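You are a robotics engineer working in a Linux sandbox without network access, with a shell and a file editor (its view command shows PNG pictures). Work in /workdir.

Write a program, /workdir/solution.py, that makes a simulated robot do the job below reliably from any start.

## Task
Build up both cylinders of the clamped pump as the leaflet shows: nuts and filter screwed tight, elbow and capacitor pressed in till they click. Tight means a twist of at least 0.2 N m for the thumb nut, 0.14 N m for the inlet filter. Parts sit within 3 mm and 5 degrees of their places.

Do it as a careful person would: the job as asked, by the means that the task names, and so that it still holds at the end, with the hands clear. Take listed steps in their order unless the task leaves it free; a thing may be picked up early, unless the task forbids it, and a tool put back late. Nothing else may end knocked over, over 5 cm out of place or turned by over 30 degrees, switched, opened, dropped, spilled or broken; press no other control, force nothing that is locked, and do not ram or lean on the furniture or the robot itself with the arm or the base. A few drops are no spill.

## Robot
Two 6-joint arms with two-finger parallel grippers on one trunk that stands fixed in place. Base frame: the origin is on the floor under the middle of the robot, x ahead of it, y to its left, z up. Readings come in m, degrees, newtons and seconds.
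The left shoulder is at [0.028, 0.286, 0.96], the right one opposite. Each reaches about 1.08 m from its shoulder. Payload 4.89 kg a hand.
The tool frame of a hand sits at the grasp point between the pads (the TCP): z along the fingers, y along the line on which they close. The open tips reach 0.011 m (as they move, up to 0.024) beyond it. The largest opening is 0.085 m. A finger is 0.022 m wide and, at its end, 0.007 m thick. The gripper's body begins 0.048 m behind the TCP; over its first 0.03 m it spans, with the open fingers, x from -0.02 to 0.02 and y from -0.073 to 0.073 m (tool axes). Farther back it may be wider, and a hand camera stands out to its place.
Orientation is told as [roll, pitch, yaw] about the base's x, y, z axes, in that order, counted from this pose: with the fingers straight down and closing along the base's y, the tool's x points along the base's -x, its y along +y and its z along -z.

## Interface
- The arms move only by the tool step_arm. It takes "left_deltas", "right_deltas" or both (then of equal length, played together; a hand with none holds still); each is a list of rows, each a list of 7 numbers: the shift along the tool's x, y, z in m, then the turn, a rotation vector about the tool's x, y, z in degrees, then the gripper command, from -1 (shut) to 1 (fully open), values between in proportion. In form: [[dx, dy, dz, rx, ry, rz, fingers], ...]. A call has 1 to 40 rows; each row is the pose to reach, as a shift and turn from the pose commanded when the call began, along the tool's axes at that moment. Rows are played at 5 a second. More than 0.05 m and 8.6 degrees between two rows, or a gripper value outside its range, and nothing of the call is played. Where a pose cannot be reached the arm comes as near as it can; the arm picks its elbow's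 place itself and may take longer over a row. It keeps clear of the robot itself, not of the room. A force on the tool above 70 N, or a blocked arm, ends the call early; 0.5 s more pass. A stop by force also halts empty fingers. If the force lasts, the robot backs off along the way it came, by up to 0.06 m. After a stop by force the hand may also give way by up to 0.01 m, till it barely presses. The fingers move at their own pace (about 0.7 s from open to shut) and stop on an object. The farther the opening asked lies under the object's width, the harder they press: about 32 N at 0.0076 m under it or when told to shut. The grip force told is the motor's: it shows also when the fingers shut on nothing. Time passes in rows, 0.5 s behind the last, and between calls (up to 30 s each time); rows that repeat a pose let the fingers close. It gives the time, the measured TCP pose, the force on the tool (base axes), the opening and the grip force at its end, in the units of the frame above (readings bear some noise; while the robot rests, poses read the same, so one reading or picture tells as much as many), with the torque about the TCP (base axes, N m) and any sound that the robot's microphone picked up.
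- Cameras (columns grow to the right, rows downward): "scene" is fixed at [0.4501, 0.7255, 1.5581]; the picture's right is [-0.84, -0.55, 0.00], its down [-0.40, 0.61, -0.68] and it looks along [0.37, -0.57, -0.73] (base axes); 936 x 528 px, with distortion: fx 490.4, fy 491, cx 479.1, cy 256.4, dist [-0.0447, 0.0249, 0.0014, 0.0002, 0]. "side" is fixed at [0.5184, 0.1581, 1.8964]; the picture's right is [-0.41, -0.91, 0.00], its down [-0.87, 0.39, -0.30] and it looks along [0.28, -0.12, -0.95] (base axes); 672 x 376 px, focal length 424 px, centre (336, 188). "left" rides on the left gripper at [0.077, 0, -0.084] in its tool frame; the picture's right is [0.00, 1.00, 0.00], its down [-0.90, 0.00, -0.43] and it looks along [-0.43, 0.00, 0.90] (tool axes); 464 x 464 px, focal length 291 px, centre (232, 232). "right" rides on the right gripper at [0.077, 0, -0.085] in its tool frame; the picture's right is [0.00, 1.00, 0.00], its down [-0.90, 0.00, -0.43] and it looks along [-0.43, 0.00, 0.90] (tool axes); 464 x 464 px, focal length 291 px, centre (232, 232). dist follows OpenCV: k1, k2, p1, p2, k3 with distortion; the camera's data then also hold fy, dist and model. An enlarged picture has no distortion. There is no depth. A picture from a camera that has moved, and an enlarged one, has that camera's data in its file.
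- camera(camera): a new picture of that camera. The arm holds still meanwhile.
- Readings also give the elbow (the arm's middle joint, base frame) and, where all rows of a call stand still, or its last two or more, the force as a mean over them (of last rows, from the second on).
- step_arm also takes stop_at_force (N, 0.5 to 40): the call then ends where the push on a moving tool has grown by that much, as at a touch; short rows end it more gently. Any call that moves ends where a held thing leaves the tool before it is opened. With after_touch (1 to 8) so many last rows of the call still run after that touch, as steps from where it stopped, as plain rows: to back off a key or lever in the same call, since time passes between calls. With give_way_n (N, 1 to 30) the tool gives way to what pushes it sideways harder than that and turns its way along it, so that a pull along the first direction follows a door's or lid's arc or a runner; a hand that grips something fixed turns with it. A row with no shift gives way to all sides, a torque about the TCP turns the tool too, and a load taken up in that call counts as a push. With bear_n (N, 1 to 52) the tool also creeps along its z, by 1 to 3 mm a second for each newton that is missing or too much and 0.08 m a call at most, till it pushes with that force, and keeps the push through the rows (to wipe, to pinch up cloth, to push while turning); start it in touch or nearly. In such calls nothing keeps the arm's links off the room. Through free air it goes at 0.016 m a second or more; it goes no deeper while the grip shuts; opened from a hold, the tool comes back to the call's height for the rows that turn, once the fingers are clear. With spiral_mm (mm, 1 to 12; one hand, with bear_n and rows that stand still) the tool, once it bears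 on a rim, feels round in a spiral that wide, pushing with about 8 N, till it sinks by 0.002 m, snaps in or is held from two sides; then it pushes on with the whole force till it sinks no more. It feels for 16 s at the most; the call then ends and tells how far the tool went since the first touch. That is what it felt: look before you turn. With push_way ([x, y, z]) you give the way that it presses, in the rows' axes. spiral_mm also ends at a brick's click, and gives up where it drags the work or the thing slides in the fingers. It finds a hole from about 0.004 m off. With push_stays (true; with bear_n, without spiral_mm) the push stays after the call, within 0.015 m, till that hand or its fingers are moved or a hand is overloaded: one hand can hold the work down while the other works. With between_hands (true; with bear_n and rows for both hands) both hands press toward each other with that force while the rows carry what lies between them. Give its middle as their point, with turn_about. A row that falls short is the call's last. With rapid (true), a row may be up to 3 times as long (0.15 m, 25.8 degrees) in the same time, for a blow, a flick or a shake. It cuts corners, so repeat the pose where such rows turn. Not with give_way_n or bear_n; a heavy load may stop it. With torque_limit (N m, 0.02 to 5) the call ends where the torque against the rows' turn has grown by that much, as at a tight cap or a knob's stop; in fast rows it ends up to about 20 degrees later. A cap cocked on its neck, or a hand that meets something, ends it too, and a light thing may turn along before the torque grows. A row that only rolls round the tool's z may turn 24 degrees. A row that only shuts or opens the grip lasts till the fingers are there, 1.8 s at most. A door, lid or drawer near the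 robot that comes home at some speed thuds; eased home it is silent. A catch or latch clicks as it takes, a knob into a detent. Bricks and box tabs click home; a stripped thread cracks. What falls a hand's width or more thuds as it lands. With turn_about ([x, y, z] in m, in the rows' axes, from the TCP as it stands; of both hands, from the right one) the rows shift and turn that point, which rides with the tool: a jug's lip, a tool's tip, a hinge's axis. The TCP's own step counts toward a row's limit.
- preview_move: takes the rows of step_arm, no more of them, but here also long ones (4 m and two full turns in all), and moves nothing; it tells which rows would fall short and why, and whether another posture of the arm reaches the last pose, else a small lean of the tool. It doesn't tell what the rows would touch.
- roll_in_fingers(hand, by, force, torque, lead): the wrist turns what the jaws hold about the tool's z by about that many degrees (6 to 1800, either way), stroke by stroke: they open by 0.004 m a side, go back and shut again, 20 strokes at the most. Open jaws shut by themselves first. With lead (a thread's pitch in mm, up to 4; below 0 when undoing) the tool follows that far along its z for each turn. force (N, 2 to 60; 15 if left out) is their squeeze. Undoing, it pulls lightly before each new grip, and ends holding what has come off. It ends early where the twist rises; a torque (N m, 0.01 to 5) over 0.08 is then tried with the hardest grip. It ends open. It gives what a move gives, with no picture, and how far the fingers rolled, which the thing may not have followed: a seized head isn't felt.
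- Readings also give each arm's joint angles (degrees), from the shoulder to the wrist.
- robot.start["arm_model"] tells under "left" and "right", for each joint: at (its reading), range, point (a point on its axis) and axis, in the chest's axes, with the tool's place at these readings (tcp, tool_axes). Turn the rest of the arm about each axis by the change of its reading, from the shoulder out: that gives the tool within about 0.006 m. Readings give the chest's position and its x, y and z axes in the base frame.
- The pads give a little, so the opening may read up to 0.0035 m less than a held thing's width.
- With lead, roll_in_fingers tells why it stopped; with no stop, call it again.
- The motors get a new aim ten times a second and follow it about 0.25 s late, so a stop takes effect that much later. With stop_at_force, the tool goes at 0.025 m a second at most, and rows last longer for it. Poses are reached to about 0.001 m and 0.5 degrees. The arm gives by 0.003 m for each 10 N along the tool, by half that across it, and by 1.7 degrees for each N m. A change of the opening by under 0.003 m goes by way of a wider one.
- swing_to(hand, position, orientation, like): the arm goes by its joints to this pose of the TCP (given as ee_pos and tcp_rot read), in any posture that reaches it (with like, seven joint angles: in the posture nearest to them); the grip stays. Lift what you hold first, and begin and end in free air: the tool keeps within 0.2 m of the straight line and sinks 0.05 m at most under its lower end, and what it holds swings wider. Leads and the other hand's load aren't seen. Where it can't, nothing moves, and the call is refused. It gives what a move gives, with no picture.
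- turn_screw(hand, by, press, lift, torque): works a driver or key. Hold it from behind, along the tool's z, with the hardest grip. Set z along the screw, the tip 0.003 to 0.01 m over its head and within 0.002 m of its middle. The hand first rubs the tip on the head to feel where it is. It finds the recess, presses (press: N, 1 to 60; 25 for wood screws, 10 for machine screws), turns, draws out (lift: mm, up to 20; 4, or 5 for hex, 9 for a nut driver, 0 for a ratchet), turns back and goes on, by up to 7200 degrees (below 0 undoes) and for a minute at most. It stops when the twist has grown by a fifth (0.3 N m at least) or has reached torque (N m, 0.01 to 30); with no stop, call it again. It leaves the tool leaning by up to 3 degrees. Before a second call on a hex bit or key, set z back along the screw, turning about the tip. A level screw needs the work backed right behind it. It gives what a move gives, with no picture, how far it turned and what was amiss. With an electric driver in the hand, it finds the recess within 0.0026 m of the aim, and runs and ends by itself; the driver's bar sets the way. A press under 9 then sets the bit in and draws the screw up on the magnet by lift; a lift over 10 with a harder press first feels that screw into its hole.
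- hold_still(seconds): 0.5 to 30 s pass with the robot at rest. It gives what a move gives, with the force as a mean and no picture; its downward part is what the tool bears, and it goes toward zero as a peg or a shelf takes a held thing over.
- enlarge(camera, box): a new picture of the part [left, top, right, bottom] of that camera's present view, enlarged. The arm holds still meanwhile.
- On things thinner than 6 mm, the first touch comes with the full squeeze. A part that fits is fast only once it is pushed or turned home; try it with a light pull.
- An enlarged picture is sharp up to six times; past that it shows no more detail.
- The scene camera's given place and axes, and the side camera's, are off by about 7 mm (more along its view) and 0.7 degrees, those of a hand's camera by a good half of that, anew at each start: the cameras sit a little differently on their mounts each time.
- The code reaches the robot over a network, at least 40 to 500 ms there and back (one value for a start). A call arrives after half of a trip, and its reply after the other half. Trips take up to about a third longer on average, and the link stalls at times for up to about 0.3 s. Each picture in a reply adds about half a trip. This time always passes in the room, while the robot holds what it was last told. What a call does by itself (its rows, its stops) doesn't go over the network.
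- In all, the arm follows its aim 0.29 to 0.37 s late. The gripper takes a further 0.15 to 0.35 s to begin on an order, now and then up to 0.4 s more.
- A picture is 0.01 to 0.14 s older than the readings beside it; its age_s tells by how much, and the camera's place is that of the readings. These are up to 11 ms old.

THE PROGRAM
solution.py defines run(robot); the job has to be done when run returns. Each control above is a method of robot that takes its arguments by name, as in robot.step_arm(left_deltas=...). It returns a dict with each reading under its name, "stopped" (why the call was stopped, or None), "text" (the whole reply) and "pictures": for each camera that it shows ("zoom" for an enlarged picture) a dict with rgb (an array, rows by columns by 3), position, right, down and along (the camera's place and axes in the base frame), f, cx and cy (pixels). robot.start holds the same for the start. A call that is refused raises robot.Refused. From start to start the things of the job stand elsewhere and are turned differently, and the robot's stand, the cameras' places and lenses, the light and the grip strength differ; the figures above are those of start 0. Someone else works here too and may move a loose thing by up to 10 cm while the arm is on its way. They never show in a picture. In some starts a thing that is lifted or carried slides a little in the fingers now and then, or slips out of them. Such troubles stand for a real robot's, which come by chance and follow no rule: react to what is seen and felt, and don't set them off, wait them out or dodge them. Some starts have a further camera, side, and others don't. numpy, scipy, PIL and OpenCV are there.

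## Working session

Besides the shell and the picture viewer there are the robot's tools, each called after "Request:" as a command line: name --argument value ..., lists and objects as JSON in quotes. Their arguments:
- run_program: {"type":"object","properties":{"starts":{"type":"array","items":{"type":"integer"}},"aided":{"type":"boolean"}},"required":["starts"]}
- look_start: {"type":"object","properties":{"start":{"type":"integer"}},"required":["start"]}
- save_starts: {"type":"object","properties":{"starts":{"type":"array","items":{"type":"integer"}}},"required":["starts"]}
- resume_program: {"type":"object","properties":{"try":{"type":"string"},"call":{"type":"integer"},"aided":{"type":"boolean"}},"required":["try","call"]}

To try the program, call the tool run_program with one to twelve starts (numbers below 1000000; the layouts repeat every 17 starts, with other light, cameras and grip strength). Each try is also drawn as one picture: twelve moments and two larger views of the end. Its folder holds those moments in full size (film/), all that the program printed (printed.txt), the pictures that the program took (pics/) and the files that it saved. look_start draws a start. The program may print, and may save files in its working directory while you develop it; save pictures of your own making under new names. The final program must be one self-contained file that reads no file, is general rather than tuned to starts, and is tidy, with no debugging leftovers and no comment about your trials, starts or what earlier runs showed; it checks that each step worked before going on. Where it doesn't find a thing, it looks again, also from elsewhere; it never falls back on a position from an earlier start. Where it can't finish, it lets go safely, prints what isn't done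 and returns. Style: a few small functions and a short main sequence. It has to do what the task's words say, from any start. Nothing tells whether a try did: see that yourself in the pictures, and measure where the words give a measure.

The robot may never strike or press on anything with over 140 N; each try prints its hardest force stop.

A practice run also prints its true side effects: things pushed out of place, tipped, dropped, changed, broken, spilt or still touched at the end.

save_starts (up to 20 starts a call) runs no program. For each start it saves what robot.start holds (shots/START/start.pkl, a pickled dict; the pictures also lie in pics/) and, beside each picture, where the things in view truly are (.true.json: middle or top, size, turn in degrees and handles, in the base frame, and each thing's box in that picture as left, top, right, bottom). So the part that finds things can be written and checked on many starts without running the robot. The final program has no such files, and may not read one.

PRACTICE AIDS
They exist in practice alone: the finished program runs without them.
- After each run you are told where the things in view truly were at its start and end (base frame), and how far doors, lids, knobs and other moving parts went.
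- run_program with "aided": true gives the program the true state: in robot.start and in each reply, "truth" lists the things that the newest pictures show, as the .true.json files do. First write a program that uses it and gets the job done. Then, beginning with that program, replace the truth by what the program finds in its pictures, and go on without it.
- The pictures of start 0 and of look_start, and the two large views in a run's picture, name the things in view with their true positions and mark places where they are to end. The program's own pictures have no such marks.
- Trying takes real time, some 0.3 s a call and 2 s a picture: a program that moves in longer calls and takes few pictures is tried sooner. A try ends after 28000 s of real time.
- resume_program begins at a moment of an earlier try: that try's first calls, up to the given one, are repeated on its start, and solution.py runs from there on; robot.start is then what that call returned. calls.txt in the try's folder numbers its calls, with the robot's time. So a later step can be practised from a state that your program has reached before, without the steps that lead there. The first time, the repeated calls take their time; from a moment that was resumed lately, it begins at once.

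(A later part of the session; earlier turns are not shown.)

```bash
cd /workdir && cat src/c_vision.py src/d_arm.py
```

```text
# ---------------------------------------------------------------- seeing

class View:
    """A picture with its camera's pose (axes: right, down, along)."""

    def __init__(self, picture, camera):
        self.camera, self.focal = camera, picture["f"]
        self.middle = np.array([picture["cx"], picture["cy"]]) - 0.5
        self.rgb = picture["rgb"]
        self.smooth = cv2.GaussianBlur(self.rgb.astype(np.float32), (0, 0), 0.6)

    def pixels(self, points):
        local = carry(np.linalg.inv(self.camera), points)
        return self.middle + self.focal * local[..., :2] / np.maximum(local[..., 2:], 1e-6)

    def shows(self, points):
        pixels = self.pixels(points)
        return np.all((pixels > 2) & (pixels < np.array(self.rgb.shape[1::-1]) - 3), axis=-1)

    def grain(self, point):
        """The size of a pixel at this point."""
        return (point - self.camera[:3, 3]) @ self.camera[:3, 2] / self.focal

    def colours(self, points, blur=0.0):
        image = cv2.GaussianBlur(self.smooth, (0, 0), blur) if blur else self.smooth
        return cv2.remap(image, self.pixels(points).astype(np.float32), None, cv2.INTER_LINEAR,
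                         borderMode=cv2.BORDER_REPLICATE)

    def cast(self, points, z):
        """Where the rays through these points meet the height z."""
        eye = self.camera[:3, 3]
        return eye + (points - eye) * (z - eye[2]) / (points[..., 2:] - eye[2])


def camera_of(picture):
    frame = pose(picture["position"])
    frame[:3, :3] = Rotation.from_matrix(np.c_[picture["right"], picture["down"], picture["along"]]).as_matrix()
    return frame


def outline(view, edge, frame):
    points, across = edge.seen_from(np.linalg.solve(frame, view.camera)[:3, 3])
    return carry(frame, points), across @ frame[:3, :3].T


def edges_of(name, frame, view):
    """The edges that a part shows in a view."""
    kind, facing = KINDS[name], unit(np.linalg.solve(frame, view.camera)[:3, 3])[2]
    if facing > 0.45 or not kind.side:
        return kind.top
    return [*kind.side, *(kind.above if facing > 0.05 else kind.below if facing < -0.5 else ())]


def find_edge(view, edge, frame, reach):
    """Looks across an edge for the step in its tint. Gives the points, the directions,
    how far out the step lies, and how clear it is (0 to 1)."""
    points, across = outline(view, edge, frame)
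    step = max(view.grain(frame[:3, 3]) / 2, reach / 20)
    count = int(np.ceil(reach / step)) + 3
    offsets = np.arange(-count, count + 1) * step
    colours = view.colours(points[:, None] + across[:, None] * offsets[:, None])
    colours /= colours.mean(axis=(1, 2), keepdims=True) + 20
    change = colours[:, :-4] + colours[:, 1:-3] - colours[:, 3:-1] - colours[:, 4:]
    slope = np.sqrt(np.mean(change ** 2, axis=2)) if edge.tint is ANY else change @ np.array(edge.tint)
    offsets = offsets[2:-2]
    peak = (slope[:, 1:-1] >= slope[:, :-2]) & (slope[:, 1:-1] > slope[:, 2:])
    best = 1 + np.argmax(peak * slope[:, 1:-1] / (1 + (offsets[1:-1] / reach) ** 2), axis=1)
    rows = np.arange(len(points))
    before, at, after = (slope[rows, best + k] for k in (-1, 0, 1))
    shift = offsets[best] + step * np.clip((after - before) / (2 * (2 * at - before - after) + 1e-9), -0.5, 0.5)
    clear = np.clip((at - 0.04) / 0.1, 0, 1) * peak[rows, best - 1] * view.shows(points)
    return points, across, shift, clear


def shares(sights, frame, within):
    """For pairs of a view and an edge, the share of the edge that is seen where it belongs."""
    found = [find_edge(view, edge, frame, 2 * within) for view, edge in sights]
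    return np.array([np.mean(clear * (abs(shift) < within)) for _, _, shift, clear in found])


def fit(sights, start, play, reach, axes=np.eye(4), fine=0.4 * MM):
    """Fits a thing's pose to pairs of a view and an edge. `play` tells how far it may lie from the start,
    as three lengths and three angles in these axes. Gives the pose and the share of each edge that is seen."""
    frame, fine = start, max(fine, 1.2 * sights[0][0].grain(start[:3, 3]))
    turn = np.kron(np.eye(2), axes[:3, :3].T @ start[:3, :3]) / np.array(play)[:, None]
    stiffness = turn.T @ turn
    for span in np.r_[np.geomspace(max(reach, fine), fine, 6), fine]:
        found = [find_edge(view, edge, frame, span) for view, edge in sights]
        points, across, shift, clear = map(np.concatenate, zip(*found))
        local, normal = carry(np.linalg.inv(frame), points), across @ frame[:3, :3]
        slopes = np.c_[normal, np.radians(np.cross(local, normal))]
        change, pull = np.zeros(6), stiffness @ between(start, frame)
        for _ in range(4):
            weights = clear / (1 + ((shift - slopes @ change) / (0.3 * span)) ** 2) / span ** 2
            change = np.linalg.solve(slopes.T @ (slopes * weights[:, None]) + stiffness, slopes.T @ (weights * shift) - pull)
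        frame = frame @ pose(change[:3], change[3:])
    return frame, shares(sights, frame, fine)


def grade(seen):
    return (seen.mean() + seen.min()) / 2


def slope_field(image, shade, tint):
    """The directions in which a tint falls off, as complex numbers; with any change of colour, their squares."""
    rows, columns = np.gradient(image if tint is ANY else image @ np.float32(tint)[:, None], axis=(0, 1))
    power = 2 if tint is ANY else 1
    field = np.mean((-columns - 1j * rows) ** power, axis=2)
    strength = abs(field) ** (1 / power) / shade
    return field / (abs(field) + 1e-9) * strength / (strength + 0.05), power


def search(view, edges, frame, half, turns, most):
    """Slides a thing's edges over a level square round this pose of it, and turns them about the vertical.
    Gives the likeliest places as (score, pose), and the size of the steps."""
    shape = [outline(view, edge, frame)[0] for edge in edges]
    centre, top = frame[:3, 3], np.median(shape[0][:, 2])
    size = np.linalg.norm(np.vstack(shape)[:, :2] - centre[:2], axis=1).max()
    cell = max(size / 14, half / 125, 1 * MM)
    count = fft.next_fast_len(int(2 * half / cell))
    ticks = (np.arange(count) - count // 2) * cell
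    grid = np.stack(np.meshgrid(centre[0] + ticks, centre[1] + ticks, top), axis=-1)[:, :, 0]
    image = view.colours(grid, blur=0.55 * cell / view.grain(centre))
    shade = (cv2.blur(image.mean(axis=2), (5, 5)) + 20) / np.maximum(view.shows(grid), 1e-3)
    fields, powers = zip(*(slope_field(image, shade, edge.tint) for edge in edges))
    spectra = fft.fft2(np.complex64(fields))
    poses = [turned(frame, yaw) for yaw in (np.arange(0, turns, np.degrees(1.6 * cell / size)) if turns else [0])]
    scores = []
    for trial in poses:
        kernels = np.zeros_like(spectra)
        for kernel, edge, power in zip(kernels, edges, powers):
            points, across = outline(view, edge, trial)
            points, beyond = view.cast(points, top), view.cast(points + MM * across, top)
            cells = np.round((centre - points)[:, :2] / cell).astype(int) % count
            np.add.at(kernel, (cells[:, 1], cells[:, 0]), (unit(beyond - points) @ (1, -1j, 0)) ** power / len(points))
        scores.append(fft.ifft2((fft.fft2(kernels) * spectra).mean(axis=0)).real)
    best, turn = np.max(scores, axis=0), np.argmax(scores, axis=0)
    rows, columns = np.nonzero((best == ndimage.maximum_filter(best, 9)) & (best > 0.15))
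    order = np.argsort(-best[rows, columns])[:most]
    return [(best[r, c], pose((ticks[c], ticks[r], 0)) @ poses[turn[r, c]]) for r, c in zip(rows[order], columns[order])], cell


def sightings(view, edges, frame, half, turns, most, rise=0.1 * MM):
    """The things with these edges that rest as in this pose and near it, as (grade, pose), the best first."""
    starts, cell = search(view, edges[:2], frame, half, turns, most)
    play = (0.01, 0.01, rise, 0.01, 0.01, 10)
    fits = [fit([(view, edge) for edge in edges], start, play, 2 * cell) for _, start in starts]
    return sorted(((grade(seen), frame) for frame, seen in fits), key=lambda found: -found[0])
# ---------------------------------------------------------------- the arms

class Trouble(Exception):
    """A step did not work out."""


WRIST, WRIST_LINK, ARM_OFFSET, STRETCH, FOLDED = 0.242, 0.1, 0.134, 0.806, 0.23
WIDEST = 0.085
SIGHT = np.array([0.0, -np.sin(np.radians(15)), np.cos(np.radians(15))])    # clear of the fingers in the picture


def tip_reach(opening):
    """How far the finger tips reach beyond the TCP."""
    return 0.024 - 0.058 + np.sqrt(0.058 ** 2 - (opening / 2 - 0.0055) ** 2)


@lru_cache
def hand_balls(opening):
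    """The fingers, and the rest of the hand, as balls in the tool's frame."""
    tip, side = tip_reach(opening) / MM, opening / 2 / MM
    fingers = [(x, way * (side + 3.5), tip - back, 4) for way in (-1, 1) for x in (-7.5, 0, 7.5) for back in range(4, 37, 8)]
    links = np.linspace((0, side + 12, tip - 47, 15), (0, side / 4 + 37, -68, 21), 3)
    body = [(0, 0, -68, 22), (0, 0, -135, 39), (0, 0, -165, 42), (0, 0, -195, 42), (80, 0, -94, 21), (50, 0, -108, 12)]
    body += [(26 * np.cos(angle), 26 * np.sin(angle), -108, 13) for angle in np.radians(range(0, 360, 30))]
    body += [(-49, y, z, 7) for y in (-12, 0, 12) for z in (-84, -97, -110)]
    return np.array(fingers) * MM, np.vstack([links, links * (1, -1, 1, 1), body]) * MM


def lean_and_spin(tool):
    """Splits a tool's orientation into its lean from straight down and its turn about the vertical."""
    axis = np.cross(-UP, tool[:3, 2])
    lean = unit(axis) * np.degrees(np.arctan2(np.linalg.norm(axis), -tool[2, 2]))
    return lean, yaw_of(pose(turn=-lean) @ tool @ DOWN)


class Arm:
    def __init__(self, robot, name):
        self.robot, self.name = robot, name
        self.side = 1 if name == "left" else -1
        self.base = np.add(robot.start["chest position"], robot.start["arm_model"][name]["point"][0])
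        self.sounds = []
        self.read(robot.start)
        self.aim = self.now
        self.opening = WIDEST
        picture = robot.start["pictures"][name]
        self.mount = np.linalg.solve(self.now, camera_of(picture))
        self.focal, self.size = picture["f"], picture["rgb"].shape[0]

    def read(self, reply):
        self.reply = reply
        self.sounds += re.findall(r"\w+", " ".join(re.findall(r"heard: (.*)", reply["text"])))
        self.now = pose(reply[self.name + "_ee_pos"])
        self.now[:3, :3] = Rotation.from_euler("xyz", reply[self.name + "_tcp_rot"], degrees=True).as_matrix()
        self.now = self.now @ DOWN
        self.gap = reply[self.name + "_finger_gap"]
        self.force = np.array(reply.get(self.name + "_mean force", reply[self.name + "_wrist_force"]))

    def joints(self, tool):
        """For a tool pose: the arm's pan, its sideways axis, and the two middles of its wrist."""
        wrist = tool[:3, 3] - WRIST * tool[:3, 2]
        x, y, _ = wrist - self.base
        pan = np.arctan2(y, x) + self.side * np.arcsin(min(1.0, ARM_OFFSET / np.hypot(x, y)))
        sideways = np.array([-np.sin(pan), np.cos(pan), 0.0])
        return np.degrees(pan), sideways, wrist, wrist - WRIST_LINK * unit(np.cross(tool[:3, 2], sideways))

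    def overreach(self, tool):
        _, sideways, _, inner = self.joints(tool)
        return np.linalg.norm(inner + self.side * ARM_OFFSET * sideways - self.base) - STRETCH

    def roll(self, tool):
        """The angle of the last joint."""
        _, _, wrist, inner = self.joints(tool)
        link = unit(wrist - inner)
        return np.degrees(np.arctan2(-tool[:3, 1] @ link, tool[:3, 1] @ np.cross(link, tool[:3, 2])))

    def reaches(self, tool):
        return self.overreach(tool) < 0 and abs(self.roll(tool)) < 172 and np.hypot(*(self.joints(tool)[3] - self.base)[:2]) > FOLDED

    def drawn_in(self, tool):
        """The pose, drawn toward the shoulder as far as it has to be."""
        while self.overreach(tool) > 0:
            tool = pose(unit((self.base - tool[:3, 3]) * (1, 1, 0)) * 0.005) @ tool
        return tool

    def balls(self, tool, opening):
        """The fingers, and the rest of the arm, as balls: rows of a middle and a radius."""
        _, sideways, wrist, inner = self.joints(tool)
        joint = inner + self.side * ARM_OFFSET * sideways
        forearm = [joint + unit(self.base - joint) * way for way in np.arange(0.04, 0.25, 0.04)]
        links = np.vstack([np.linspace(wrist, 1.2 * inner - 0.2 * wrist, 5), np.linspace(inner, 1.15 * joint - 0.15 * inner, 6), forearm])
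        fingers, body = (np.c_[carry(tool, balls[:, :3]), balls[:, 3]] for balls in hand_balls(opening))
        return fingers, np.vstack([body, np.c_[links, np.full(len(links), 0.044)]])

    def path(self, start, goal, stride):
        """Poses on the straight way, turning the way that the last joint allows."""
        ends = []
        for tool in (start, goal):
            lean, spin = lean_and_spin(tool)
            about = self.joints(tool)[0] + self.roll(tool)
            ends.append(np.r_[tool[:3, 3], lean, about + wrapped(spin - about)])
        change = ends[1] - ends[0]
        turn = np.linalg.norm(change[3:6]) + abs(change[6])
        count = int(max(np.linalg.norm(change[:3]) / stride, turn / 8)) + 1
        return [pose(at[:3], at[3:6]) @ spun(at[6]) @ DOWN for at in np.linspace(*ends, count + 1)[1:]]

    def play(self, poses, **options):
        """Plays poses as rows. Gives why the robot stopped, or None."""
        for first in range(0, len(poses), 21):
            batch, start = poses[first:first + 21], self.aim
            fingers = 2 * self.opening / WIDEST - 1
            rows = [[*between(start, tool).tolist(), fingers] for tool in batch]
            self.read(self.robot.step_arm(**{self.name + "_deltas": rows}, **options))
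            self.aim = self.commanded(start, batch[-1], options)
            if self.reply["stopped"]:
                return self.reply["stopped"]
        return None

    def commanded(self, start, goal, options):
        """The commanded pose after a call: the rows of the next one count from there."""
        way, miss = (goal - start)[:3, 3], between(goal, self.now)
        if self.reply["stopped"] and "stop_at_force" in options:
            return pose(unit(way) * ((self.now - goal)[:3, 3] @ unit(way))) @ goal
        if self.reply["stopped"] or "bear_n" in options or np.linalg.norm(miss[:3]) > 0.005:
            return self.now
        return goal @ pose(0.25 * miss[:3], 0.5 * miss[3:]) if np.linalg.norm(way) > 0.05 else goal

    def move(self, *goals, stride=0.045, **options):
        poses = []
        for start, goal in zip((self.aim,) + goals, goals):
            poses += self.path(start, goal, stride)
        return self.play(poses, **options)

    def go(self, *goals, stride=0.045):
        """A move through free air."""
        for way in (goals, goals[-1:]):
            stopped = self.move(*way, stride=stride)
            if stopped:
                break
            if np.linalg.norm(between(goals[-1], self.now)[:3]) < 0.005:
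                return
            note("not arrived", between(goals[-1], self.now))
        raise Trouble(f"the {self.name} arm did not arrive ({stopped})")

    def settle(self, goal, within):
        """A short move through free air, made again till the tool stands truly over the goal."""
        for _ in range(5):
            if self.move(goal, stride=0.01):
                raise Trouble(f"the {self.name} arm was stopped ({self.reply['stopped']})")
            miss = (self.now - goal)[:3, 3]
            self.aim = pose(miss) @ goal
            if np.linalg.norm(miss * (1, 1, 0.5)) < within:
                break

    def grip(self, opening):
        self.opening = min(opening, WIDEST)
        return self.play([self.aim])

    def holds_something(self):
        self.play([self.aim] * 4)
        return self.gap > self.opening + 0.002

    def bear_down(self, force, rows, **options):
        return self.play([self.aim] * rows, bear_n=force, push_way=(-self.aim[2, :3]).tolist(), **options)

    def twist(self, **given):
        """Turns what the fingers hold, stroke by stroke. Gives how many turns they made, and the twist that stopped them."""
        self.read(self.robot.roll_in_fingers(hand=self.name, **given))
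        self.aim, self.opening, why = self.now, self.gap, self.reply["stopped"] or ""
        turns = abs(float(re.search(r"fingers rolled: (-?[\d.]+)", self.reply["text"])[1])) / 360
        slipped = re.search(r"at about ([\d.]+) N m", why)
        return turns, float(slipped[1]) if slipped else given["torque"] * ("torque asked" in why)

    def look(self, point, half):
        """An enlarged view of the place within `half` of a point."""
        camera = self.now @ self.mount
        x, y, depth = carry(np.linalg.inv(camera), point)
        reach = float(np.clip(self.focal * half / depth, self.size / 12, self.size / 2 - 1))
        middle = np.clip(self.size / 2 + self.focal * np.array([x, y]) / depth, reach, self.size - reach)
        box = np.r_[middle - reach, middle + reach].tolist()
        return View(self.robot.enlarge(camera=self.name, box=box)["pictures"]["zoom"], camera)

    def sight(self, point, slant, bearing=0):
        """A line of sight to a point. At a bearing of 0 it slants away from the shoulder."""
        outward = carry(spun(bearing), unit((point - self.base) * (1, 1, 0)))
        return outward * np.sin(np.radians(slant)) - UP * np.cos(np.radians(slant))

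    def facing(self, point, sight, distance, spin):
        """The tool pose from which the camera sees a point along this line."""
        x, y, _ = point - self.base
        tool = spun(np.degrees(np.arctan2(y, x)) + spin) @ DOWN
        tool[:3, :3] = Rotation.align_vectors(sight, (tool @ self.mount)[:3, :3] @ SIGHT)[0].as_matrix() @ tool[:3, :3]
        return pose(point - distance * sight - (tool @ self.mount)[:3, 3]) @ tool
```

```bash
cd /workdir && cat src/e_bench.py src/f_survey.py
```

```text
# ---------------------------------------------------------------- the bench

USUAL_BENCH = 0.72          # only where the search for the pump begins
PISTON = 151 * MM
CYLINDER = LEFT * MM
LEVEL = 0.3                 # at this height over the bench a hand clears everything on it


@dataclass(eq=False)
class Part:
    name: str
    frame: np.ndarray
    grade: float
    fitted: bool = False
    failed: tuple = ()          # tool poses at which a grip on it did not work

    @property
    def stubborn(self):
        return sum(apart(tool, self.frame) < 0.06 for tool in self.failed) > 2


def size_of(name):
    width, length, height = KINDS[name].size
    return max(np.hypot(width, length * (KINDS[name].turns > 0)), height) / 2 * MM


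def middle_of(name, frame):
    return carry(frame, UP * KINDS[name].size[2] / 2 * MM)


def lowest(name, frame):
    return carry(frame, np.vstack(KINDS[name].body))[:, 2].min()


def resting(name, place, turn, yaw=0):
    """The pose of a part that lies on a place, turned from upright and then about the vertical."""
    frame = pose(place) @ spun(yaw) @ pose(turn=turn)
    return raised(frame, place[2] - lowest(name, frame))


def solid(frame, width, length, height, round_=False, step=5):
    """Points on the skin of a box or cylinder (sizes in mm)."""
    x, y, z = np.meshgrid(*(np.linspace(low, 1, int(size / step) + 2) for low, size in ((-1, width), (-1, length), (0, height))))
    outward = np.maximum(abs(x), abs(y))
    scale = outward / (np.hypot(x, y) + 1e-9) if round_ else 1
    points = np.stack([x * scale * width / 2, y * scale * length / 2, z * height], axis=-1)
    return carry(frame, points[(outward == 1) | (z % 1 == 0)] * MM)


def part_solid(name, frame, step=5):
    return solid(frame, *KINDS[name].size, KINDS[name].turns == 0, step)


def pump_solid(pump):
    pieces = [(-18, 0, 164, 248, 12, False), (0, 0, 130, 160, 32, False), (0, 0, 92, 216, 100, False), (-68, 0, 38, 38, 73, True)]
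    for y in (LEFT, RIGHT):
        pieces += [(0, y, 86, 56, 122, False), (0, y, 42, 42, 151, True), (34, y, 6, 6, 197, True), (-34, y, 6, 6, 197, True)]
    return np.vstack([solid(pump @ pose((x * MM, y * MM, 0)), *sizes) for x, y, *sizes in pieces])


def gap(tree, balls):
    """How near these balls come to the points of a tree."""
    return np.min(tree.query(balls[:, :3], distance_upper_bound=0.08)[0] - balls[:, 3])


class Bench:
    """What is known of the room, and the arms that work in it."""

    def __init__(self, robot):
        self.robot = robot
        self.arms = [Arm(robot, "left"), Arm(robot, "right")]
        self.busy = list(self.arms)
        self.pump = None
        self.parts = []
        self.scenery = self.bare = np.zeros((0, 3))

    @property
    def top(self):
        return USUAL_BENCH if self.pump is None else self.pump[2, 3]

    def park(self, but=None):
        for arm in [arm for arm in self.busy if arm is not but]:
            self.busy.remove(arm)
            self.hop(arm, pose(arm.base + (0.42, 0.2 * arm.side, 0.14)) @ DOWN)

    def travel(self, arm, goal):
        """Takes an arm to a pose over everything on the bench, with the other arm out of the way."""
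        self.park(but=arm)
        self.busy = [arm]
        self.hop(arm, goal)

    def hop(self, arm, goal):
        ways = [self.above(arm, end) for end in (arm.aim, goal) if end[2, 3] < self.top + LEVEL]
        arm.go(*ways, goal)

    def above(self, arm, tool):
        return arm.drawn_in(raised(tool, self.top + LEVEL - tool[2, 3]))

    def loose(self, name):
        """The best sightings of a kind, as many as are not yet on the pump."""
        same = [part for part in self.parts if part.name == name]
        return sorted((part for part in same if not part.fitted),
                      key=lambda part: -part.grade)[:KINDS[name].count - sum(part.fitted for part in same)]

    def known(self):
        return [part for part in self.parts if part.fitted] + [part for name in KINDS for part in self.loose(name)]

    def obstacles(self, but=None):
        return np.vstack([self.scenery] + [part_solid(part.name, part.frame) for part in self.known() if part is not but])

    def nearer_arm(self, frame):
        return min(self.arms, key=lambda arm: apart(pose(arm.base), frame))

    def look_at(self, point, distance, half, unlike=()):
        """A view of a place, as steep as can be, past what is in the way, and from another side than these views."""
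        things, options = cKDTree(self.obstacles()), []
        for arm, slant, bearing in product(self.arms, range(0, 61, 5), range(-180, 180, 45)):
            sight = arm.sight(point, slant, bearing)
            hidden = things.query(point - np.outer(np.arange(0.03, 0.25, 0.01), sight), distance_upper_bound=0.015)[0].min()
            alike = sum(sight @ unit(point - view.camera[:3, 3]) > 0.87 for view in unlike)
            cost = slant + abs(bearing) / 50 + 12 * (arm not in self.busy) + 40 * max(0, 1 - hidden / 0.015) + 99 * alike
            options += [(cost, arm, sight)] * (slant > 0 or bearing == 0)
        for _, arm, sight in sorted(options, key=lambda option: option[0]):
            for more, spin in product((0, 0.07), (0, 50, -50, 100, -100, 150, -150)):
                tool = arm.facing(point, sight, distance + more, spin)
                balls = np.vstack(arm.balls(tool, WIDEST))
                if arm.reaches(tool) and gap(things, balls) > 0.03 and balls[:, 2].min() > self.top + 0.08:
                    self.travel(arm, tool)
                    return arm.look(point, half)
        raise Trouble("a place is out of sight")

    def on_pump(self, x, y, z=0.0):
        return carry(self.pump, (x, y, z))

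    def in_pump(self, point):
        return np.all(abs(carry(np.linalg.inv(self.pump), point)) < (0.043, 0.105, 0.095))


def orange_places(pictures):
    """The middles of the largest orange patches at bench height, where the pump's base may be."""
    grid = np.stack(np.meshgrid(np.arange(0.1, 1.3, 0.01), np.arange(-1.1, 1.1, 0.01), USUAL_BENCH), -1)[:, :, 0]
    votes = np.zeros(grid.shape[:2])
    for picture in pictures.values():
        view = View(picture, camera_of(picture))
        hue, saturation, _ = cv2.split(cv2.cvtColor(view.colours(grid) / 255, cv2.COLOR_RGB2HSV))
        votes += view.shows(grid) & (abs(hue - 22) < 9) & (saturation > 0.4)
    votes = ndimage.gaussian_filter(np.minimum(votes, 1.5), 8)
    peaks = (votes == ndimage.maximum_filter(votes, 25)) & (votes > 0.02)
    return grid[peaks][np.argsort(-votes[peaks])]


def piston_pair(view, centre, half):
    """The middles of both pistons, the left one as seen from the robot first, or None."""
    found = [fit([(view, PISTON_EDGES[0])], frame, (0.01, 0.01, 0.0001, 0.01, 0.01, 0.01), MM)[0][:3, 3]
             for mark, frame in sightings(view, PISTON_EDGES, pose(centre), half, 0, 4, rise=2 * MM) if mark > 0.4]
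    for a in found:
        for b in found:
            if abs(np.linalg.norm(a - b) - 2 * CYLINDER) < 0.012 and np.cross(a, a - b)[2] > 0:
                return a, b
    return None


def pump_frame(left, right):
    return pose((left + right) / 2 - PISTON * UP) @ spun(np.degrees(np.arctan2(right[0] - left[0], left[1] - right[1])))


def find_pump(bench):
    views = []
    for distance, place in product((0.33, 0.4), orange_places(bench.robot.start["pictures"])[:3]):
        views.append(bench.look_at(place + PISTON * UP, distance, 0.145, unlike=views))
        for rise in (0, 0.025, -0.025, 0.05, -0.05):
            pair = piston_pair(views[-1], place + (PISTON + rise) * UP, 0.15)
            if pair:
                bench.pump = pump_frame(*pair)
                return
    raise Trouble("the pump was not found")


def feel_height(bench):
    """Touches a piston with the finger tips, which tells the pump's height better than a picture does."""
    arm = bench.nearer_arm(bench.pump)
    tool = bench.pump @ pose((0, arm.side * CYLINDER, PISTON + tip_reach(0))) @ DOWN
    arm.opening = 0
    bench.travel(arm, raised(tool, 0.07))
    arm.settle(raised(tool, 0.02), 2 * MM)
    if not arm.move(raised(tool, -0.02), stride=0.001, stop_at_force=3):
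        raise Trouble("the piston was not felt")
    note("touch", (arm.now - tool)[:3, 3] * 1e3)
    bench.pump = raised(bench.pump, (arm.now - tool)[2, 3] - 0.2 * MM)
    arm.go(raised(tool, 0.07))
    arm.opening = WIDEST


CALIBRATION_VIEWS = [(-110, 0.24, 0, 0), (-45, 0.26, 30, 0), (0, 0.33, 0, 0.13), (0, 0.33, 0, -0.13), (45, 0.24, 15, 0),
                     (120, 0.24, 0, 0), (80, 0.3, 25, 0), (0, 0.33, 15, 0.1), (0, 0.33, 15, -0.1), (-80, 0.33, 20, 0)]


def calibrate(bench, arm):
    """Looks at the pistons from several sides, and solves for the camera's mount. Gives the pump's pose."""
    centre, seen = bench.on_pump(0, 0, PISTON), []
    pistons = np.array([[0, CYLINDER, PISTON], [0, -CYLINDER, PISTON]])

    def solved(guess):
        return arm.mount @ pose(guess[:3], guess[3:6]), bench.pump @ pose((*guess[6:8], 0), (0, 0, guess[8]))

    def misses(guess):
        mount, pump = solved(guess)
        sideways = [np.cross(carry(np.linalg.solve(tool @ mount, pump), pistons), rays) for tool, rays in seen]
        return np.r_[np.ravel(sideways) / MM, guess[:3] / 0.05, guess[3:6] / 5]

    for spin, distance, least_slant, aside in CALIBRATION_VIEWS:
        tools = (arm.facing(centre, arm.sight(centre, slant), distance + more, spin) @ pose((0, aside, 0))
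                 for more in (0, 0.08, 0.16, 0.24) for slant in range(least_slant, 61, 5))
        tool = next(filter(arm.reaches, tools), None)
        if tool is None:
            continue
        bench.travel(arm, tool)
        view = arm.look(centre, 0.11)
        keep(view, 'calibrate', tool=arm.now, hand=arm.name, pump=bench.pump, mount=arm.mount)
        pair = piston_pair(view, centre, 0.11)
        if pair:
            seen.append((arm.now, unit(carry(np.linalg.inv(view.camera), pair))))
        if len(seen) >= 6:
            result = least_squares(misses, np.zeros(9), loss="soft_l1", f_scale=0.2, x_scale="jac")
            note("calibrate", arm.name, len(seen), "rms", result.fun.std(), "max", abs(result.fun).max(), result.x * [1e3, 1e3, 1e3, 1, 1, 1, 1e3, 1e3, 1])
            if abs(result.fun).max() < 0.6 or len(seen) > 7:
                arm.mount, pump = solved(result.x)
                return pump
    raise Trouble(f"the {arm.name} camera could not be calibrated")


# ---------------------------------------------------------------- finding the parts and what is in the way

STATIONS = [(-0.1, 0.42), (-0.1, 0.14), (0.18, 0.42), (0.18, 0.14), (0.18, -0.14), (0.18, -0.42), (-0.1, -0.42), (-0.1, -0.14)]
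MORE_STATIONS = [(0.06, -0.28), (0.3, -0.26), (0.26, 0), (0.06, 0.28), (0.04, 0.56), (-0.22, 0.28), (-0.22, 0),
                 (-0.22, -0.28), (0.04, -0.56), (0.3, -0.52)]
CELL = 3 * MM
SURE = 0.74         # the grade of a sighting that needs no second look


def sights_of(name, frame, *views):
    return [(view, edge) for view in views for edge in edges_of(name, frame, view)]


def find_near(view, name, frame, turns=0):
    """The pose of a part that lies about as in this one, or None."""
    found = sightings(view, edges_of(name, frame, view), frame, size_of(name) + 0.015, turns, 3, rise=0.3 * MM)
    note("find", name, *[(round(mark, 2), ((at - frame)[:3, 3] * 1e3).round(1).tolist(), round(between(frame, at)[5], 1)) for mark, at in found[:2]])
    return found[0][1] if found and found[0][0] > 0.45 else None


def still_there(view, name, frame, least=0.45):
    """The pose of a part that is seen just where it is thought to be, or None."""
    found, seen = fit(sights_of(name, frame, view), frame, (2 * MM, 2 * MM, 0.3 * MM, 0.3, 0.3, 2), 3 * MM)
    note("still", seen.round(2), (between(frame, found) * [1e3, 1e3, 1e3, 1, 1, 1]).round(1))
    return found if seen.mean() > least and seen[:2].min() > 0.1 and close_to(found, frame, 2.8, 4) else None


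def take_stock(bench, centre):
    """Looks at a place on the bench and notes the parts that stand there."""
    view = bench.look_at(centre, 0.47, 0.21)
    keep(view, "survey", centre=centre, pump=bench.pump)
    for name, kind in KINDS.items():
        for mark, frame in sightings(view, kind.top, pose(centre + kind.perch * MM * UP), 0.24, kind.turns, kind.count + 4):
            rivals = [part for part in bench.parts if apart(part.frame, frame) < 0.018]
            if mark > 0.44 and all(part.grade < mark for part in rivals) and not bench.in_pump(frame[:3, 3]):
                bench.parts = [part for part in bench.parts if part not in rivals] + [Part(name, frame, mark)]
    return view


def all_found(bench):
    """Takes a closer look at each doubtful sighting, and tells whether every part is accounted for."""
    while doubtful := [part for part in bench.known() if part.grade < SURE]:
        part = doubtful[0]
        view = bench.look_at(middle_of(part.name, part.frame), 0.3, size_of(part.name) + 0.03)
        keep(view, "doubt " + part.name, name=part.name, frame=part.frame, found=[])
        part.frame, part.grade = find_near(view, part.name, part.frame, KINDS[part.name].turns), SURE
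        if part.frame is None:
            bench.parts.remove(part)
    return len(bench.known()) == len(LEAFLET)


def survey(bench):
    """Looks the bench over, and from further places as long as a part is missing."""
    bench.scenery = pump_solid(bench.pump)
    views = [take_stock(bench, bench.on_pump(x, y)) for x, y in STATIONS]
    for x, y in MORE_STATIONS:
        if all_found(bench):
            break
        views.append(take_stock(bench, bench.on_pump(x, y)))
    bench.parts = bench.known()
    chart(bench, views)
    for part in bench.parts:
        (width, length, _), perch = KINDS[part.name].size, KINDS[part.name].perch
        if perch:
            bench.scenery = np.vstack([bench.scenery, solid(raised(part.frame, -perch * MM), width - 5, length - 6, perch + 6)])


def chart(bench, views):
    """Tells the bare green bench from what stands on it besides the parts: low trays, and the leaning leaflet."""
    local = np.stack(np.meshgrid(np.arange(-0.35, 0.5, CELL), np.arange(-0.7, 0.7, CELL), 0.0), axis=-1)[:, :, 0]
    grid = carry(bench.pump, local)
    green, other = np.zeros((2,) + grid.shape[:2], bool)
    for view in views:
        hue, saturation, _ = cv2.split(cv2.cvtColor(view.colours(grid) / 255, cv2.COLOR_RGB2HSV))
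        parts = np.zeros(view.rgb.shape[:2], np.uint8)
        for part in bench.known():
            cv2.fillConvexPoly(parts, cv2.convexHull(view.pixels(part_solid(part.name, part.frame)).astype(np.int32)), 1)
        parts = cv2.remap(cv2.dilate(parts, np.ones((9, 9))), view.pixels(grid).astype(np.float32), None, cv2.INTER_NEAREST)
        shown, is_green = view.shows(grid), (abs(hue - 140) < 45) & (saturation > 0.2)
        green |= shown & is_green
        other |= shown & ~is_green & (parts == 0)
    covered = ndimage.binary_opening(other & ~green, iterations=2)
    wide = ndimage.distance_transform_edt(ndimage.distance_transform_edt(~green) * CELL < 0.075) * CELL < 0.11
    behind = local[covered & wide & (local[..., 0] > 0.2)]
    leaflet = []
    for y in np.unique(behind[:, 1]):
        front = behind[behind[:, 1] == y, 0].min()
        if front < np.percentile(behind[:, 0], 2) + 0.04:
            leaflet += [(front + 0.55 * z, y, z) for z in np.arange(0, 0.27, 0.006)]
    low = local[covered & ~(wide & (local[..., 0] < -0.1))] + 12 * MM * UP
    bench.scenery = np.vstack([bench.scenery, carry(bench.pump, np.vstack([low, *leaflet]))])
    bench.bare = grid[ndimage.distance_transform_edt(green) * CELL > 0.05]


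# ---------------------------------------------------------------- finding a part that has fallen or was moved

ON_BENCH, LEVEL_PLAY, FREE = (0.01, 0.01, 1e-5, 0.01, 0.01, 10), (0.01, 0.01, 0.01, 0.01, 0.01, 10), (0.01, 0.01, 0.01, 10, 10, 10)


def odds(bench, name, frame):
    """What speaks for or against a pose: parts mostly stay upright, and lie neither in the bench nor in one another."""
    middle = middle_of(name, frame)
    taken = any(np.all(abs(carry(np.linalg.inv(part.frame), middle) / MM - UP * KINDS[part.name].size[2] / 2)
                       < np.array(KINDS[part.name].size) / 2 + (6 if part.name == name else -2)) for part in bench.known())
    return 0.06 * (tilt_of(frame) < 45) - (taken or bench.in_pump(middle)) - max(0, bench.top - lowest(name, frame) - 0.002) * 100


def judged(bench, name, views, start, play, reach=3 * MM):
    """A part's pose fitted to views, as (mark, pose). The less play it needs, the likelier it is."""
    frame, seen = fit(sights_of(name, start, *views), start, play, reach)
    return (2 * seen.mean() + seen.min()) / 3 + odds(bench, name, frame) + {ON_BENCH: 0.06, LEVEL_PLAY: 0.0, FREE: -0.06}[play], frame


def attitudes(name, propped):
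    """The turns from upright in which a part rests by itself, and those in which the pump may prop it up."""
    kind = KINDS[name]
    askew = product(range(30, 91 if kind.thin else 151, 30), range(0, kind.turns or 1, 45))
    return [UPRIGHT, *kind.lies] + [tuple(carry(spun(way), (tilt, 0, 0))) for tilt, way in askew if propped]


def guesses(bench, name, view, places, half, turns):
    """The poses in which a part may lie near these places, as (mark, pose), the likeliest first."""
    kind, found = KINDS[name], []
    for place, turn in product(places, turns):
        frame = resting(name, place, turn)
        starts, cell = search(view, edges_of(name, frame, view)[:2], frame, half, kind.turns if turn in (UPRIGHT, OVER) else 360, 4)
        found += [((score + judged(bench, name, [view], start, FREE, 2 * cell)[0]) / 2, start) for score, start in starts]
    return sorted(found, key=lambda guess: -guess[0])


def recognise(bench, name, views, places, half, turns):
    """The pose of a part that fits two views best, as (mark, pose)."""
    found = [(0, None)]
    for view in views:
        for _, guess in guesses(bench, name, view, places, half, turns)[:4]:
            middle = middle_of(name, guess)
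            down, *others = (pose(view.cast(middle, middle[2] + rise) - middle) @ guess
                             for rise in (bench.top - lowest(name, guess), *np.arange(-0.012, 0.013, 0.006)))
            level = max((judged(bench, name, views, start, LEVEL_PLAY) for start in others), key=lambda fitted: fitted[0])
            about = pose(middle_of(name, level[1]))
            tipped = [about @ pose(turn=turn) @ np.linalg.inv(about) @ level[1]
                      for turn in ((0, 0, 0), (25, 0, 0), (-25, 0, 0), (0, 25, 0), (0, -25, 0))]
            found += [level, judged(bench, name, views, down, ON_BENCH)]
            found += [judged(bench, name, views, start, FREE, 5 * MM) for start in tipped]
    return max(found, key=lambda fitted: fitted[0])


def examine(bench, name, frame):
    """Looks closely, from two sides, at where a part seems to be. Gives (mark, pose)."""
    middle, half, views = middle_of(name, frame), size_of(name) + 0.035, []
    for _ in range(2):
        views.append(bench.look_at(middle, 0.27, half, unlike=views))
        keep(views[-1], "examine " + name, name=name, frame=frame, truth=bench.robot.truth)
    places = [np.r_[middle[:2], max(lowest(name, frame) + rise, bench.top)] for rise in (-0.008, 0.008)]
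    mark, found = recognise(bench, name, views, places, half, attitudes(name, apart(frame, bench.pump) < 0.17))
    note("examine", name, mark, *([found[:3, 3], "tilt", tilt_of(found), "low", lowest(name, found) - bench.top, near_truth(bench.robot.truth, name, found)] if mark else []))
    return mark, found


def suspects(bench, name, place):
    """Looks the bench and the pump over, from a place outward. Gives the poses in which a part seems to lie,
    each with the number of looks so far."""
    over_pump = (bench.on_pump(0, 0, 0.14), 0.32, 0.13, (-0.105, -0.07, -0.04, -0.015, 0.02, 0.055))
    rounds = [(np.r_[place[:2], bench.top], 0.32, 0.14, (0, 0.018)), over_pump]
    rounds += [(bench.on_pump(x, y), 0.47, 0.21, (0, 0.018)) for x, y in STATIONS + MORE_STATIONS]
    rounds.sort(key=lambda each: np.linalg.norm((each[0] - place)[:2]))
    by_pump = [(bench.on_pump(x, y, 0.03), 0.3, 0.11, (-0.03, -0.01, 0.02)) for x, y in product((0.07, -0.08), (0.07, -0.07))]
    views, given = [], []
    for count, (centre, distance, half, rises) in enumerate(rounds[:3] + rounds + 2 * [over_pump, *by_pump]):
        views.append((centre, bench.look_at(centre, distance, half, unlike=[view for at, view in views if at is centre])))
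        keep(views[-1][1], "track " + name, name=name, centre=centre, half=half, rises=rises, truth=bench.robot.truth)
        places, turns = [centre + rise * UP for rise in rises], attitudes(name, count >= len(rounds) + 3)
        for mark, guess in guesses(bench, name, views[-1][1], places, 1.15 * half, turns)[:4]:
            note("guess", name, mark, guess[:3, 3], "tilt", tilt_of(guess))
            if mark > 0.38 and all(np.linalg.norm(middle_of(name, guess) - other) > 0.02 for other in given):
                given.append(middle_of(name, guess))
                yield count, guess
        yield count, None


def track_down(bench, name, frame):
    """The pose of a part that was last known to be in this one. The longer the search, the less sure it has to be."""
    best = (0, None)
    for looks, guess in chain([(-2, frame)], suspects(bench, name, frame[:3, 3])):
        if guess is not None:
            best = max(best, examine(bench, name, guess), key=lambda found: found[0])
        if best[0] > max(0.72 - 0.03 * looks, 0.6):
            return best[1]
    raise Trouble(f"the {name} was not found")
```

```bash
cd /workdir && cat src/g_plan.py
```

```text
# ---------------------------------------------------------------- choosing a grip

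SPARE = 0.008       # the open fingers stand this much wider than the part
OVER_STUDS = 0.213


@dataclass
class Hold:
    tool: np.ndarray        # the tool's pose in the part's frame
    width: float            # 0 where the shut fingers only push
    cost: float = 0.0
    rough: bool = False     # whether the part may shift as the fingers close

    @property
    def opening(self):
        return self.width and self.width + SPARE


@dataclass
class Plan:
    cost: float = np.inf
    part: Part = None
    arm: Arm = None
    hold: Hold = None
    start: np.ndarray = None    # the part's pose as the fingers close on it
    end: np.ndarray = None      # the part's pose where it is let go
    seat: Seat = None
    stop: bool = False          # whether it only goes as far as a stop on the bench


def cheapest(plans):
    return min(plans, key=lambda plan: plan.cost, default=Plan())


def likenesses(name, frame):
    return [frame @ spun(yaw) for yaw in range(0, 360, KINDS[name].turns or 15)]


def by_attitude(frames):
    """Groups poses by the one of their six axis directions that points up most."""
    groups = {}
    for frame in frames:
        axis = np.argmax(abs(frame[2, :3]))
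        groups.setdefault(tuple(np.eye(3)[axis] * np.sign(frame[2, axis])), []).append(frame)
    return groups.items()


def holds(name, ups, tilts):
    """The ways to grip a part that keep the tips off what it rests on, with each of these directions up.
    A hand that leans reaches farther, and can set upright what lies on its side."""
    kind = KINDS[name]
    for grip, side, tilt in product(kind.grips, (90, -90)[:1 + (kind.turns == 360)], tilts):
        tool = pose(turn=grip.turn) @ spun(side) @ DOWN @ pose(turn=(0, tilt, 0))
        across, closing, ahead = tool[:3, :3].T
        if np.max(ups @ ahead) > 0.01 or any(up[2] <= 0 and abs(up @ closing) > 0.1 for up in ups):
            continue
        middle = np.array([0, grip.y, grip.tips + 6])
        shift = np.zeros(3)
        for up in np.array(ups):
            way = unit(up - up @ closing * closing)
            depth = 6 if up[2] > 0 else middle @ up - (kind.body[0] @ up).min() / MM - 1.5
            shift += way * max(0, 11 * abs(across @ way) - 6 * ahead @ way - shift @ way - depth)
        tool[:3, 3] = (middle + shift + 6 * ahead) * MM - tip_reach(grip.width * MM) * ahead
        yield Hold(tool, grip.width * MM, grip.cost)


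def tips_at(place, tool, width):
    """The tool, moved along its fingers from over a place till the lowest corner of its tips is at that place's height."""
    corners = carry(tool, list(product((-0.011, 0.011), (-width / 2 - 0.007, width / 2 + 0.007), [0])))
    return pose(place - corners[:, 2].min() * UP - tip_reach(width) * tool[:3, 2]) @ tool


def rough_holds(name, frame):
    """The ways to grab a part however it lies: across where it is narrow, with a level line of closing."""
    points = carry(frame, np.vstack(KINDS[name].body))
    middle = middle_of(name, frame)
    low = max(points[:, 2].min() + min(KINDS[name].grips[0].tips, 1.5) * MM, points[:, 2].max() - 0.035)
    spans = [(points - middle) @ spun(yaw)[:3, 1] for yaw in range(0, 360, 6)]
    widths = np.ptp(spans, axis=1)
    narrow = (widths < ndimage.minimum_filter1d(widths, 5, mode="wrap") + 0.0003) & (widths < WIDEST - SPARE)
    for k, lean in product(np.flatnonzero(narrow), range(-45, 46, 15)):
        tool = spun(6 * k) @ DOWN @ pose(turn=(0, lean, 0))
        place = middle + tool[:3, 1] * (spans[k].max() - widths[k] / 2) + 0.5 * (middle[2] - low) * tool[:3, 2]
        yield Hold(np.linalg.solve(frame, tips_at(np.r_[place[:2], low], tool, widths[k])), widths[k], rough=True)


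def backed(tool, distance):
    """The tool, drawn back from between its pads, as nearly upward as that goes."""
    upright = tool[2, 1]
    return pose(distance * unit(UP - upright * tool[:3, 1] - 0.15 * abs(upright) * tool[:3, 2])) @ tool


def hover(arm, tool):
    return arm.drawn_in(raised(backed(tool, 0.035), 0.055))


def lean_cost(tool):
    return (180 - tilt_of(tool)) ** 2 / 800


class Room:
    """Everything that a hand has to keep clear of while it handles one part."""

    def __init__(self, bench, part, more=()):
        self.bench, self.part = bench, part
        self.underfoot = (8 - min(KINDS[part.name].grips[0].tips, 2)) * MM
        self.things = cKDTree(np.vstack([bench.obstacles(but=part), *more]))

    def risk(self, arm, hold, tools):
        """What speaks against taking the open hand through these poses."""
        fingers, body = map(np.vstack, zip(*(arm.balls(tool, hold.opening) for tool in tools)))
        fingers[:, 2] += self.underfoot
        fingers, body = (min(gap(self.things, balls), np.min(balls[:, 2] - balls[:, 3]) - self.bench.top + spare)
                         for balls, spare in ((fingers, 0.003), (body, 0.005)))
        if min(body, fingers) < -0.003:
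            return np.inf
        failed = sum(np.linalg.norm(between(tool, tools[-1]) * [1e3, 1e3, 1e3, 1, 1, 1]) < 12 for tool in self.part.failed)
        closeness = 4 * max(0, 1 - fingers / 0.008) ** 2 + 8 * max(0, 1 - body / 0.02) ** 2
        return closeness + 3 * failed + lean_cost(tools[-1]) + abs(arm.roll(tools[-1])) / 300

    def safest(self, arm, hold, frames, lift=0.02):
        """Of these poses of the part, the one that is safest to come to with this hold, as (risk, pose)."""
        options = [(self.risk(arm, hold, [frame @ hold.tool]), k) for k, frame in enumerate(frames)
                   if arm.reaches(raised(frame @ hold.tool, lift))]
        best = (np.inf, None)
        for least, k in sorted(options):
            if least >= best[0]:
                break
            tool = frames[k] @ hold.tool
            stations = [self.bench.above(arm, hover(arm, tool)), hover(arm, tool), backed(tool, 0.035), tool]
            risk = self.risk(arm, hold, [at for a, b in zip(stations, stations[1:]) for at in arm.path(a, b, 0.03)])
            best = (risk, frames[k]) if risk < best[0] else best
        return best

    def plan(self, ends, lift=0.02, straight=False):
        """The safest way to bring the part to one of these poses. Where the wrist cannot turn far enough,
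        the fingers may come a little askew, and turn the part as they close. A thin part off its perch
        is pinched with the corners of the tips, since their flat ends would ride over it."""
        bench, part, kind, options = self.bench, self.part, KINDS[self.part.name], []
        flat = kind.thin and (abs(part.frame[2, 3] - bench.top - kind.perch * MM) > 0.002 or tilt_of(part.frame) > 3)
        tilts = [0] if straight else [tilt for tilt in np.arange(-180, 180, 7.5) if tilt or not flat]
        skews = [0, 9, -9] if kind.turns and kind.size[2] > 20 else [0]
        for (up, starts), (end_up, stops) in product(by_attitude(likenesses(part.name, part.frame)), by_attitude(ends)):
            for hold in holds(part.name, (up, end_up), tilts):
                leans = sum(min(lean_cost(frame @ hold.tool) for frame in frames[::4]) for frames in (starts, stops))
                for arm, skew in product(bench.arms, skews):
                    cost = hold.cost + 0.3 * (arm not in bench.busy) + apart(part.frame, stops[0]) + abs(skew) / 3
                    options.append((cost + 0.9 * leans, Plan(cost, part, arm, hold), skew, starts, stops))
        return self.best_of(options, lift)

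    def best_of(self, options, lift=0.02):
        """The best of some options, each as (least cost, plan, skew, poses to start from, poses to end in)."""
        best = Plan()
        for least, plan, skew, starts, stops in sorted(options, key=lambda option: option[0]):
            if least >= best.cost:
                break
            risk, start = self.safest(plan.arm, plan.hold, [turned(frame, skew) for frame in starts])
            if plan.cost + risk < best.cost:
                more, end = self.safest(plan.arm, plan.hold, stops, lift)
                best = cheapest([best, replace(plan, cost=plan.cost + risk + more, start=start, end=end)])
        return best

    def grabs(self, stops):
        """The options for taking the part, as it lies, to one of these poses."""
        for hold, arm in product(rough_holds(self.part.name, self.part.frame), self.bench.arms):
            yield 2 * lean_cost(self.part.frame @ hold.tool), Plan(0, self.part, arm, hold), 0, [self.part.frame], stops

    def shoves(self, spots):
        """The options for pushing the part toward one of these places with the shut fingers, from behind or on its top."""
        frame, middle = self.part.frame, middle_of(self.part.name, self.part.frame)
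        points = carry(frame, np.vstack(KINDS[self.part.name].body))
        low, high = points[:, 2].min(), points[:, 2].max()
        leans = [pose()] + [pose(turn=carry(spun(yaw), (lean, 0, 0))) for lean in (22, 44) for yaw in range(0, 360, 45)]
        for yaw, length in product(range(0, 360, 30), (0.04, 0.08)):
            way = spun(yaw)[:3, 0]
            end = pose(length * way) @ frame
            crowding = sum(max(0, 0.03 - self.things.query(points + share * length * way + 0.005 * UP)[0].min()) for share in (0.5, 1))
            cost = 12 + 150 * crowding + 60 * (cdist([middle + length * way], spots).min() - cdist([middle], spots).min())
            behind = (middle - way * (np.max((middle - points) @ way) + 0.014)) * (1, 1, 0)
            places = [(0, behind + (low + rise) * UP) for rise in (0.002, 0.014) if low + rise < high - 0.003]
            for (more, place), lean, spin in product(places + [(6, np.r_[middle[:2], high - 0.003])], leans, range(0, 360, 90)):
                tool = tips_at(place, lean @ spun(yaw + spin) @ DOWN, 0)
                for arm in self.bench.arms:
                    plan = Plan(cost + more, self.part, arm, Hold(np.linalg.solve(frame, tool), 0))
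                    yield plan.cost + 2 * lean_cost(tool), plan, 0, [frame], [end]

    def route(self, arm, held, goal, margin):
        """The straight way to a tool pose with the part in the hand, lifted just enough to pass over everything:
        a part that slips then does not fall far."""
        start, goal = (raised(tool, self.bench.top - tool[2, 3]) for tool in (arm.aim, goal))
        tools, heights, points = [start] + arm.path(start, goal, 0.02), [], self.things.data
        for tool in tools:
            load = part_solid(self.part.name, tool @ held, step=12)
            balls = np.vstack([*arm.balls(raised(tool, 0.1), arm.gap), np.c_[load + 0.1 * UP, np.zeros(len(load))]])
            near = points[cKDTree(balls[:, :2]).query(points[:, :2])[0] < 0.045 + margin]
            spare = (balls[:, 3:] + margin) ** 2 - cdist(balls[:, :2], near[:, :2], "sqeuclidean")
            lifts = np.where(spare > 0, near[:, 2] + np.sqrt(abs(spare)) - balls[:, 2:3], -1)
            heights.append(0.1 + lifts.max(initial=self.bench.top + 0.028 + margin - np.min(balls[:, 2] - balls[:, 3])))
        heights = ndimage.maximum_filter1d(heights, 5)
        heights = np.minimum(np.maximum.accumulate(heights), np.maximum.accumulate(heights[::-1])[::-1])
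        return [arm.drawn_in(raised(tool, height)) for tool, height in zip(tools, heights)]


def free_spots(bench, part, arm):
    """A few bare places on the bench, far from other things, that this arm reaches well."""
    others = [part_solid(other.name, other.frame) for other in bench.known() if other is not part] + [pump_solid(bench.pump)]
    spots = bench.bare[::7]
    crowding = np.maximum(0, 0.11 - cKDTree(np.vstack(others)[:, :2]).query(spots[:, :2])[0])
    stretch = np.maximum(0, np.linalg.norm((spots - arm.base)[:, :2], axis=1) - 0.8)
    way = np.linalg.norm(spots - part.frame[:3, 3], axis=1)
    costs = 20 * crowding + 50 * stretch + way + 9 * (way < 0.04)
    for _ in range(4):
        spot = spots[np.argmin(costs)]
        costs[np.linalg.norm(spots - spot, axis=1) < 0.08] += 9
        yield spot


def as_it_lies(name, frame, spots):
    """The poses of a part that is only shifted to one of these places, and turned about the vertical."""
    frame = pose(-np.r_[middle_of(name, frame)[:2], lowest(name, frame)]) @ frame
    return [pose(spot) @ spun(yaw) @ frame for spot in spots for yaw in range(0, 360, 30)]


def stops_for(bench, part, seat):
    """Poses on the bench from which a part is easy to put on, as (cost, poses): standing, turned about as it
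    has to go on, or lying with its top toward the arm."""
    kind, end = KINDS[part.name], bench.pump @ seat.frame
    arm = bench.nearer_arm(end)
    spots = list(free_spots(bench, part, arm))
    yaws = [yaw_of(like) + more for like in likenesses(part.name, end) for more in (-50, 0, 50)] if kind.turns else range(0, 360, 20)
    lying = [resting(part.name, spot, turn, yaw) for spot, turn, yaw in product(spots, kind.lies, range(0, 360, 30))]
    return [(4, [pose(spot) @ spun(yaw) for spot in spots for yaw in yaws]),
            (14, [frame for frame in lying if frame[:2, 2] @ unit((arm.base - frame[:3, 3])[:2]) > 0.05])]


def to_bench(bench, part, seat):
    room, best = Room(bench, part), Plan()
    for cost, stops in stops_for(bench, part, seat):
        if cost < best.cost:
            plan = room.plan(stops)
            best = cheapest([best, replace(plan, cost=plan.cost + cost, seat=seat, stop=True)])
    return best


def to_seat(bench, part, seat):
    ends = likenesses(seat.name, bench.pump @ seat.frame)
    return replace(Room(bench, part).plan(ends, OVER_STUDS - seat.z * MM, straight=seat.twist > 0), seat=seat)


def into_the_open(bench, part, seat):
    """A way to get a part out of a corner where no proper grip can be had."""
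    room, spots = Room(bench, part), list(free_spots(bench, part, bench.nearer_arm(part.frame)))
    plan = room.best_of(chain(room.grabs(as_it_lies(part.name, part.frame, spots)), room.shoves(spots)))
    return replace(plan, seat=seat, stop=True)


def detour(bench, parts, seat, direct=Plan()):
    """A way for one of these parts by a stop on the bench, unless the direct one is better."""
    plan = cheapest([direct] + [to_bench(bench, part, seat) for part in parts])
    if plan.cost > 33 or plan.part.stubborn:
        rescue = cheapest(into_the_open(bench, part, seat) for part in parts)
        return rescue if rescue.part else plan
    return plan


def choose(bench, seat):
    """The safest way to bring a part to its seat. One that has fallen on the pump or against it goes first."""
    parts = bench.loose(seat.name)
    fallen = [part for part in parts if apart(part.frame, bench.pump) < 0.13]
    parts = sorted(fallen, key=lambda part: np.linalg.norm((part.frame - bench.pump @ seat.frame)[:3, 3]))[:1] or parts
    plan = cheapest(to_seat(bench, part, seat) for part in parts)
    if plan.cost > 4.5 or plan.part.stubborn:
        plan = detour(bench, parts, seat, plan)
    if not plan.part:
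        raise Trouble(f"no {seat.name} can be got at")
    return plan


def walled_in(bench):
    """The loose parts that will be much harder to get at once the pump has grown, with their seats, the easiest first."""
    found = []
    for part in bench.known():
        if apart(part.frame, bench.pump) < 0.3:
            turn = max(k for k, seat in enumerate(LEAFLET) if seat.name == part.name)
            built = [part_solid(seat.name, bench.pump @ seat.frame) for seat in LEAFLET[:turn]]
            now, then = (Room(bench, part, more).plan(likenesses(part.name, part.frame)).cost for more in ((), built))
            if then > max(now + 2, 5):
                found.append((now, part, LEAFLET[turn]))
    return [move[1:] for move in sorted(found, key=lambda move: move[0])]
```

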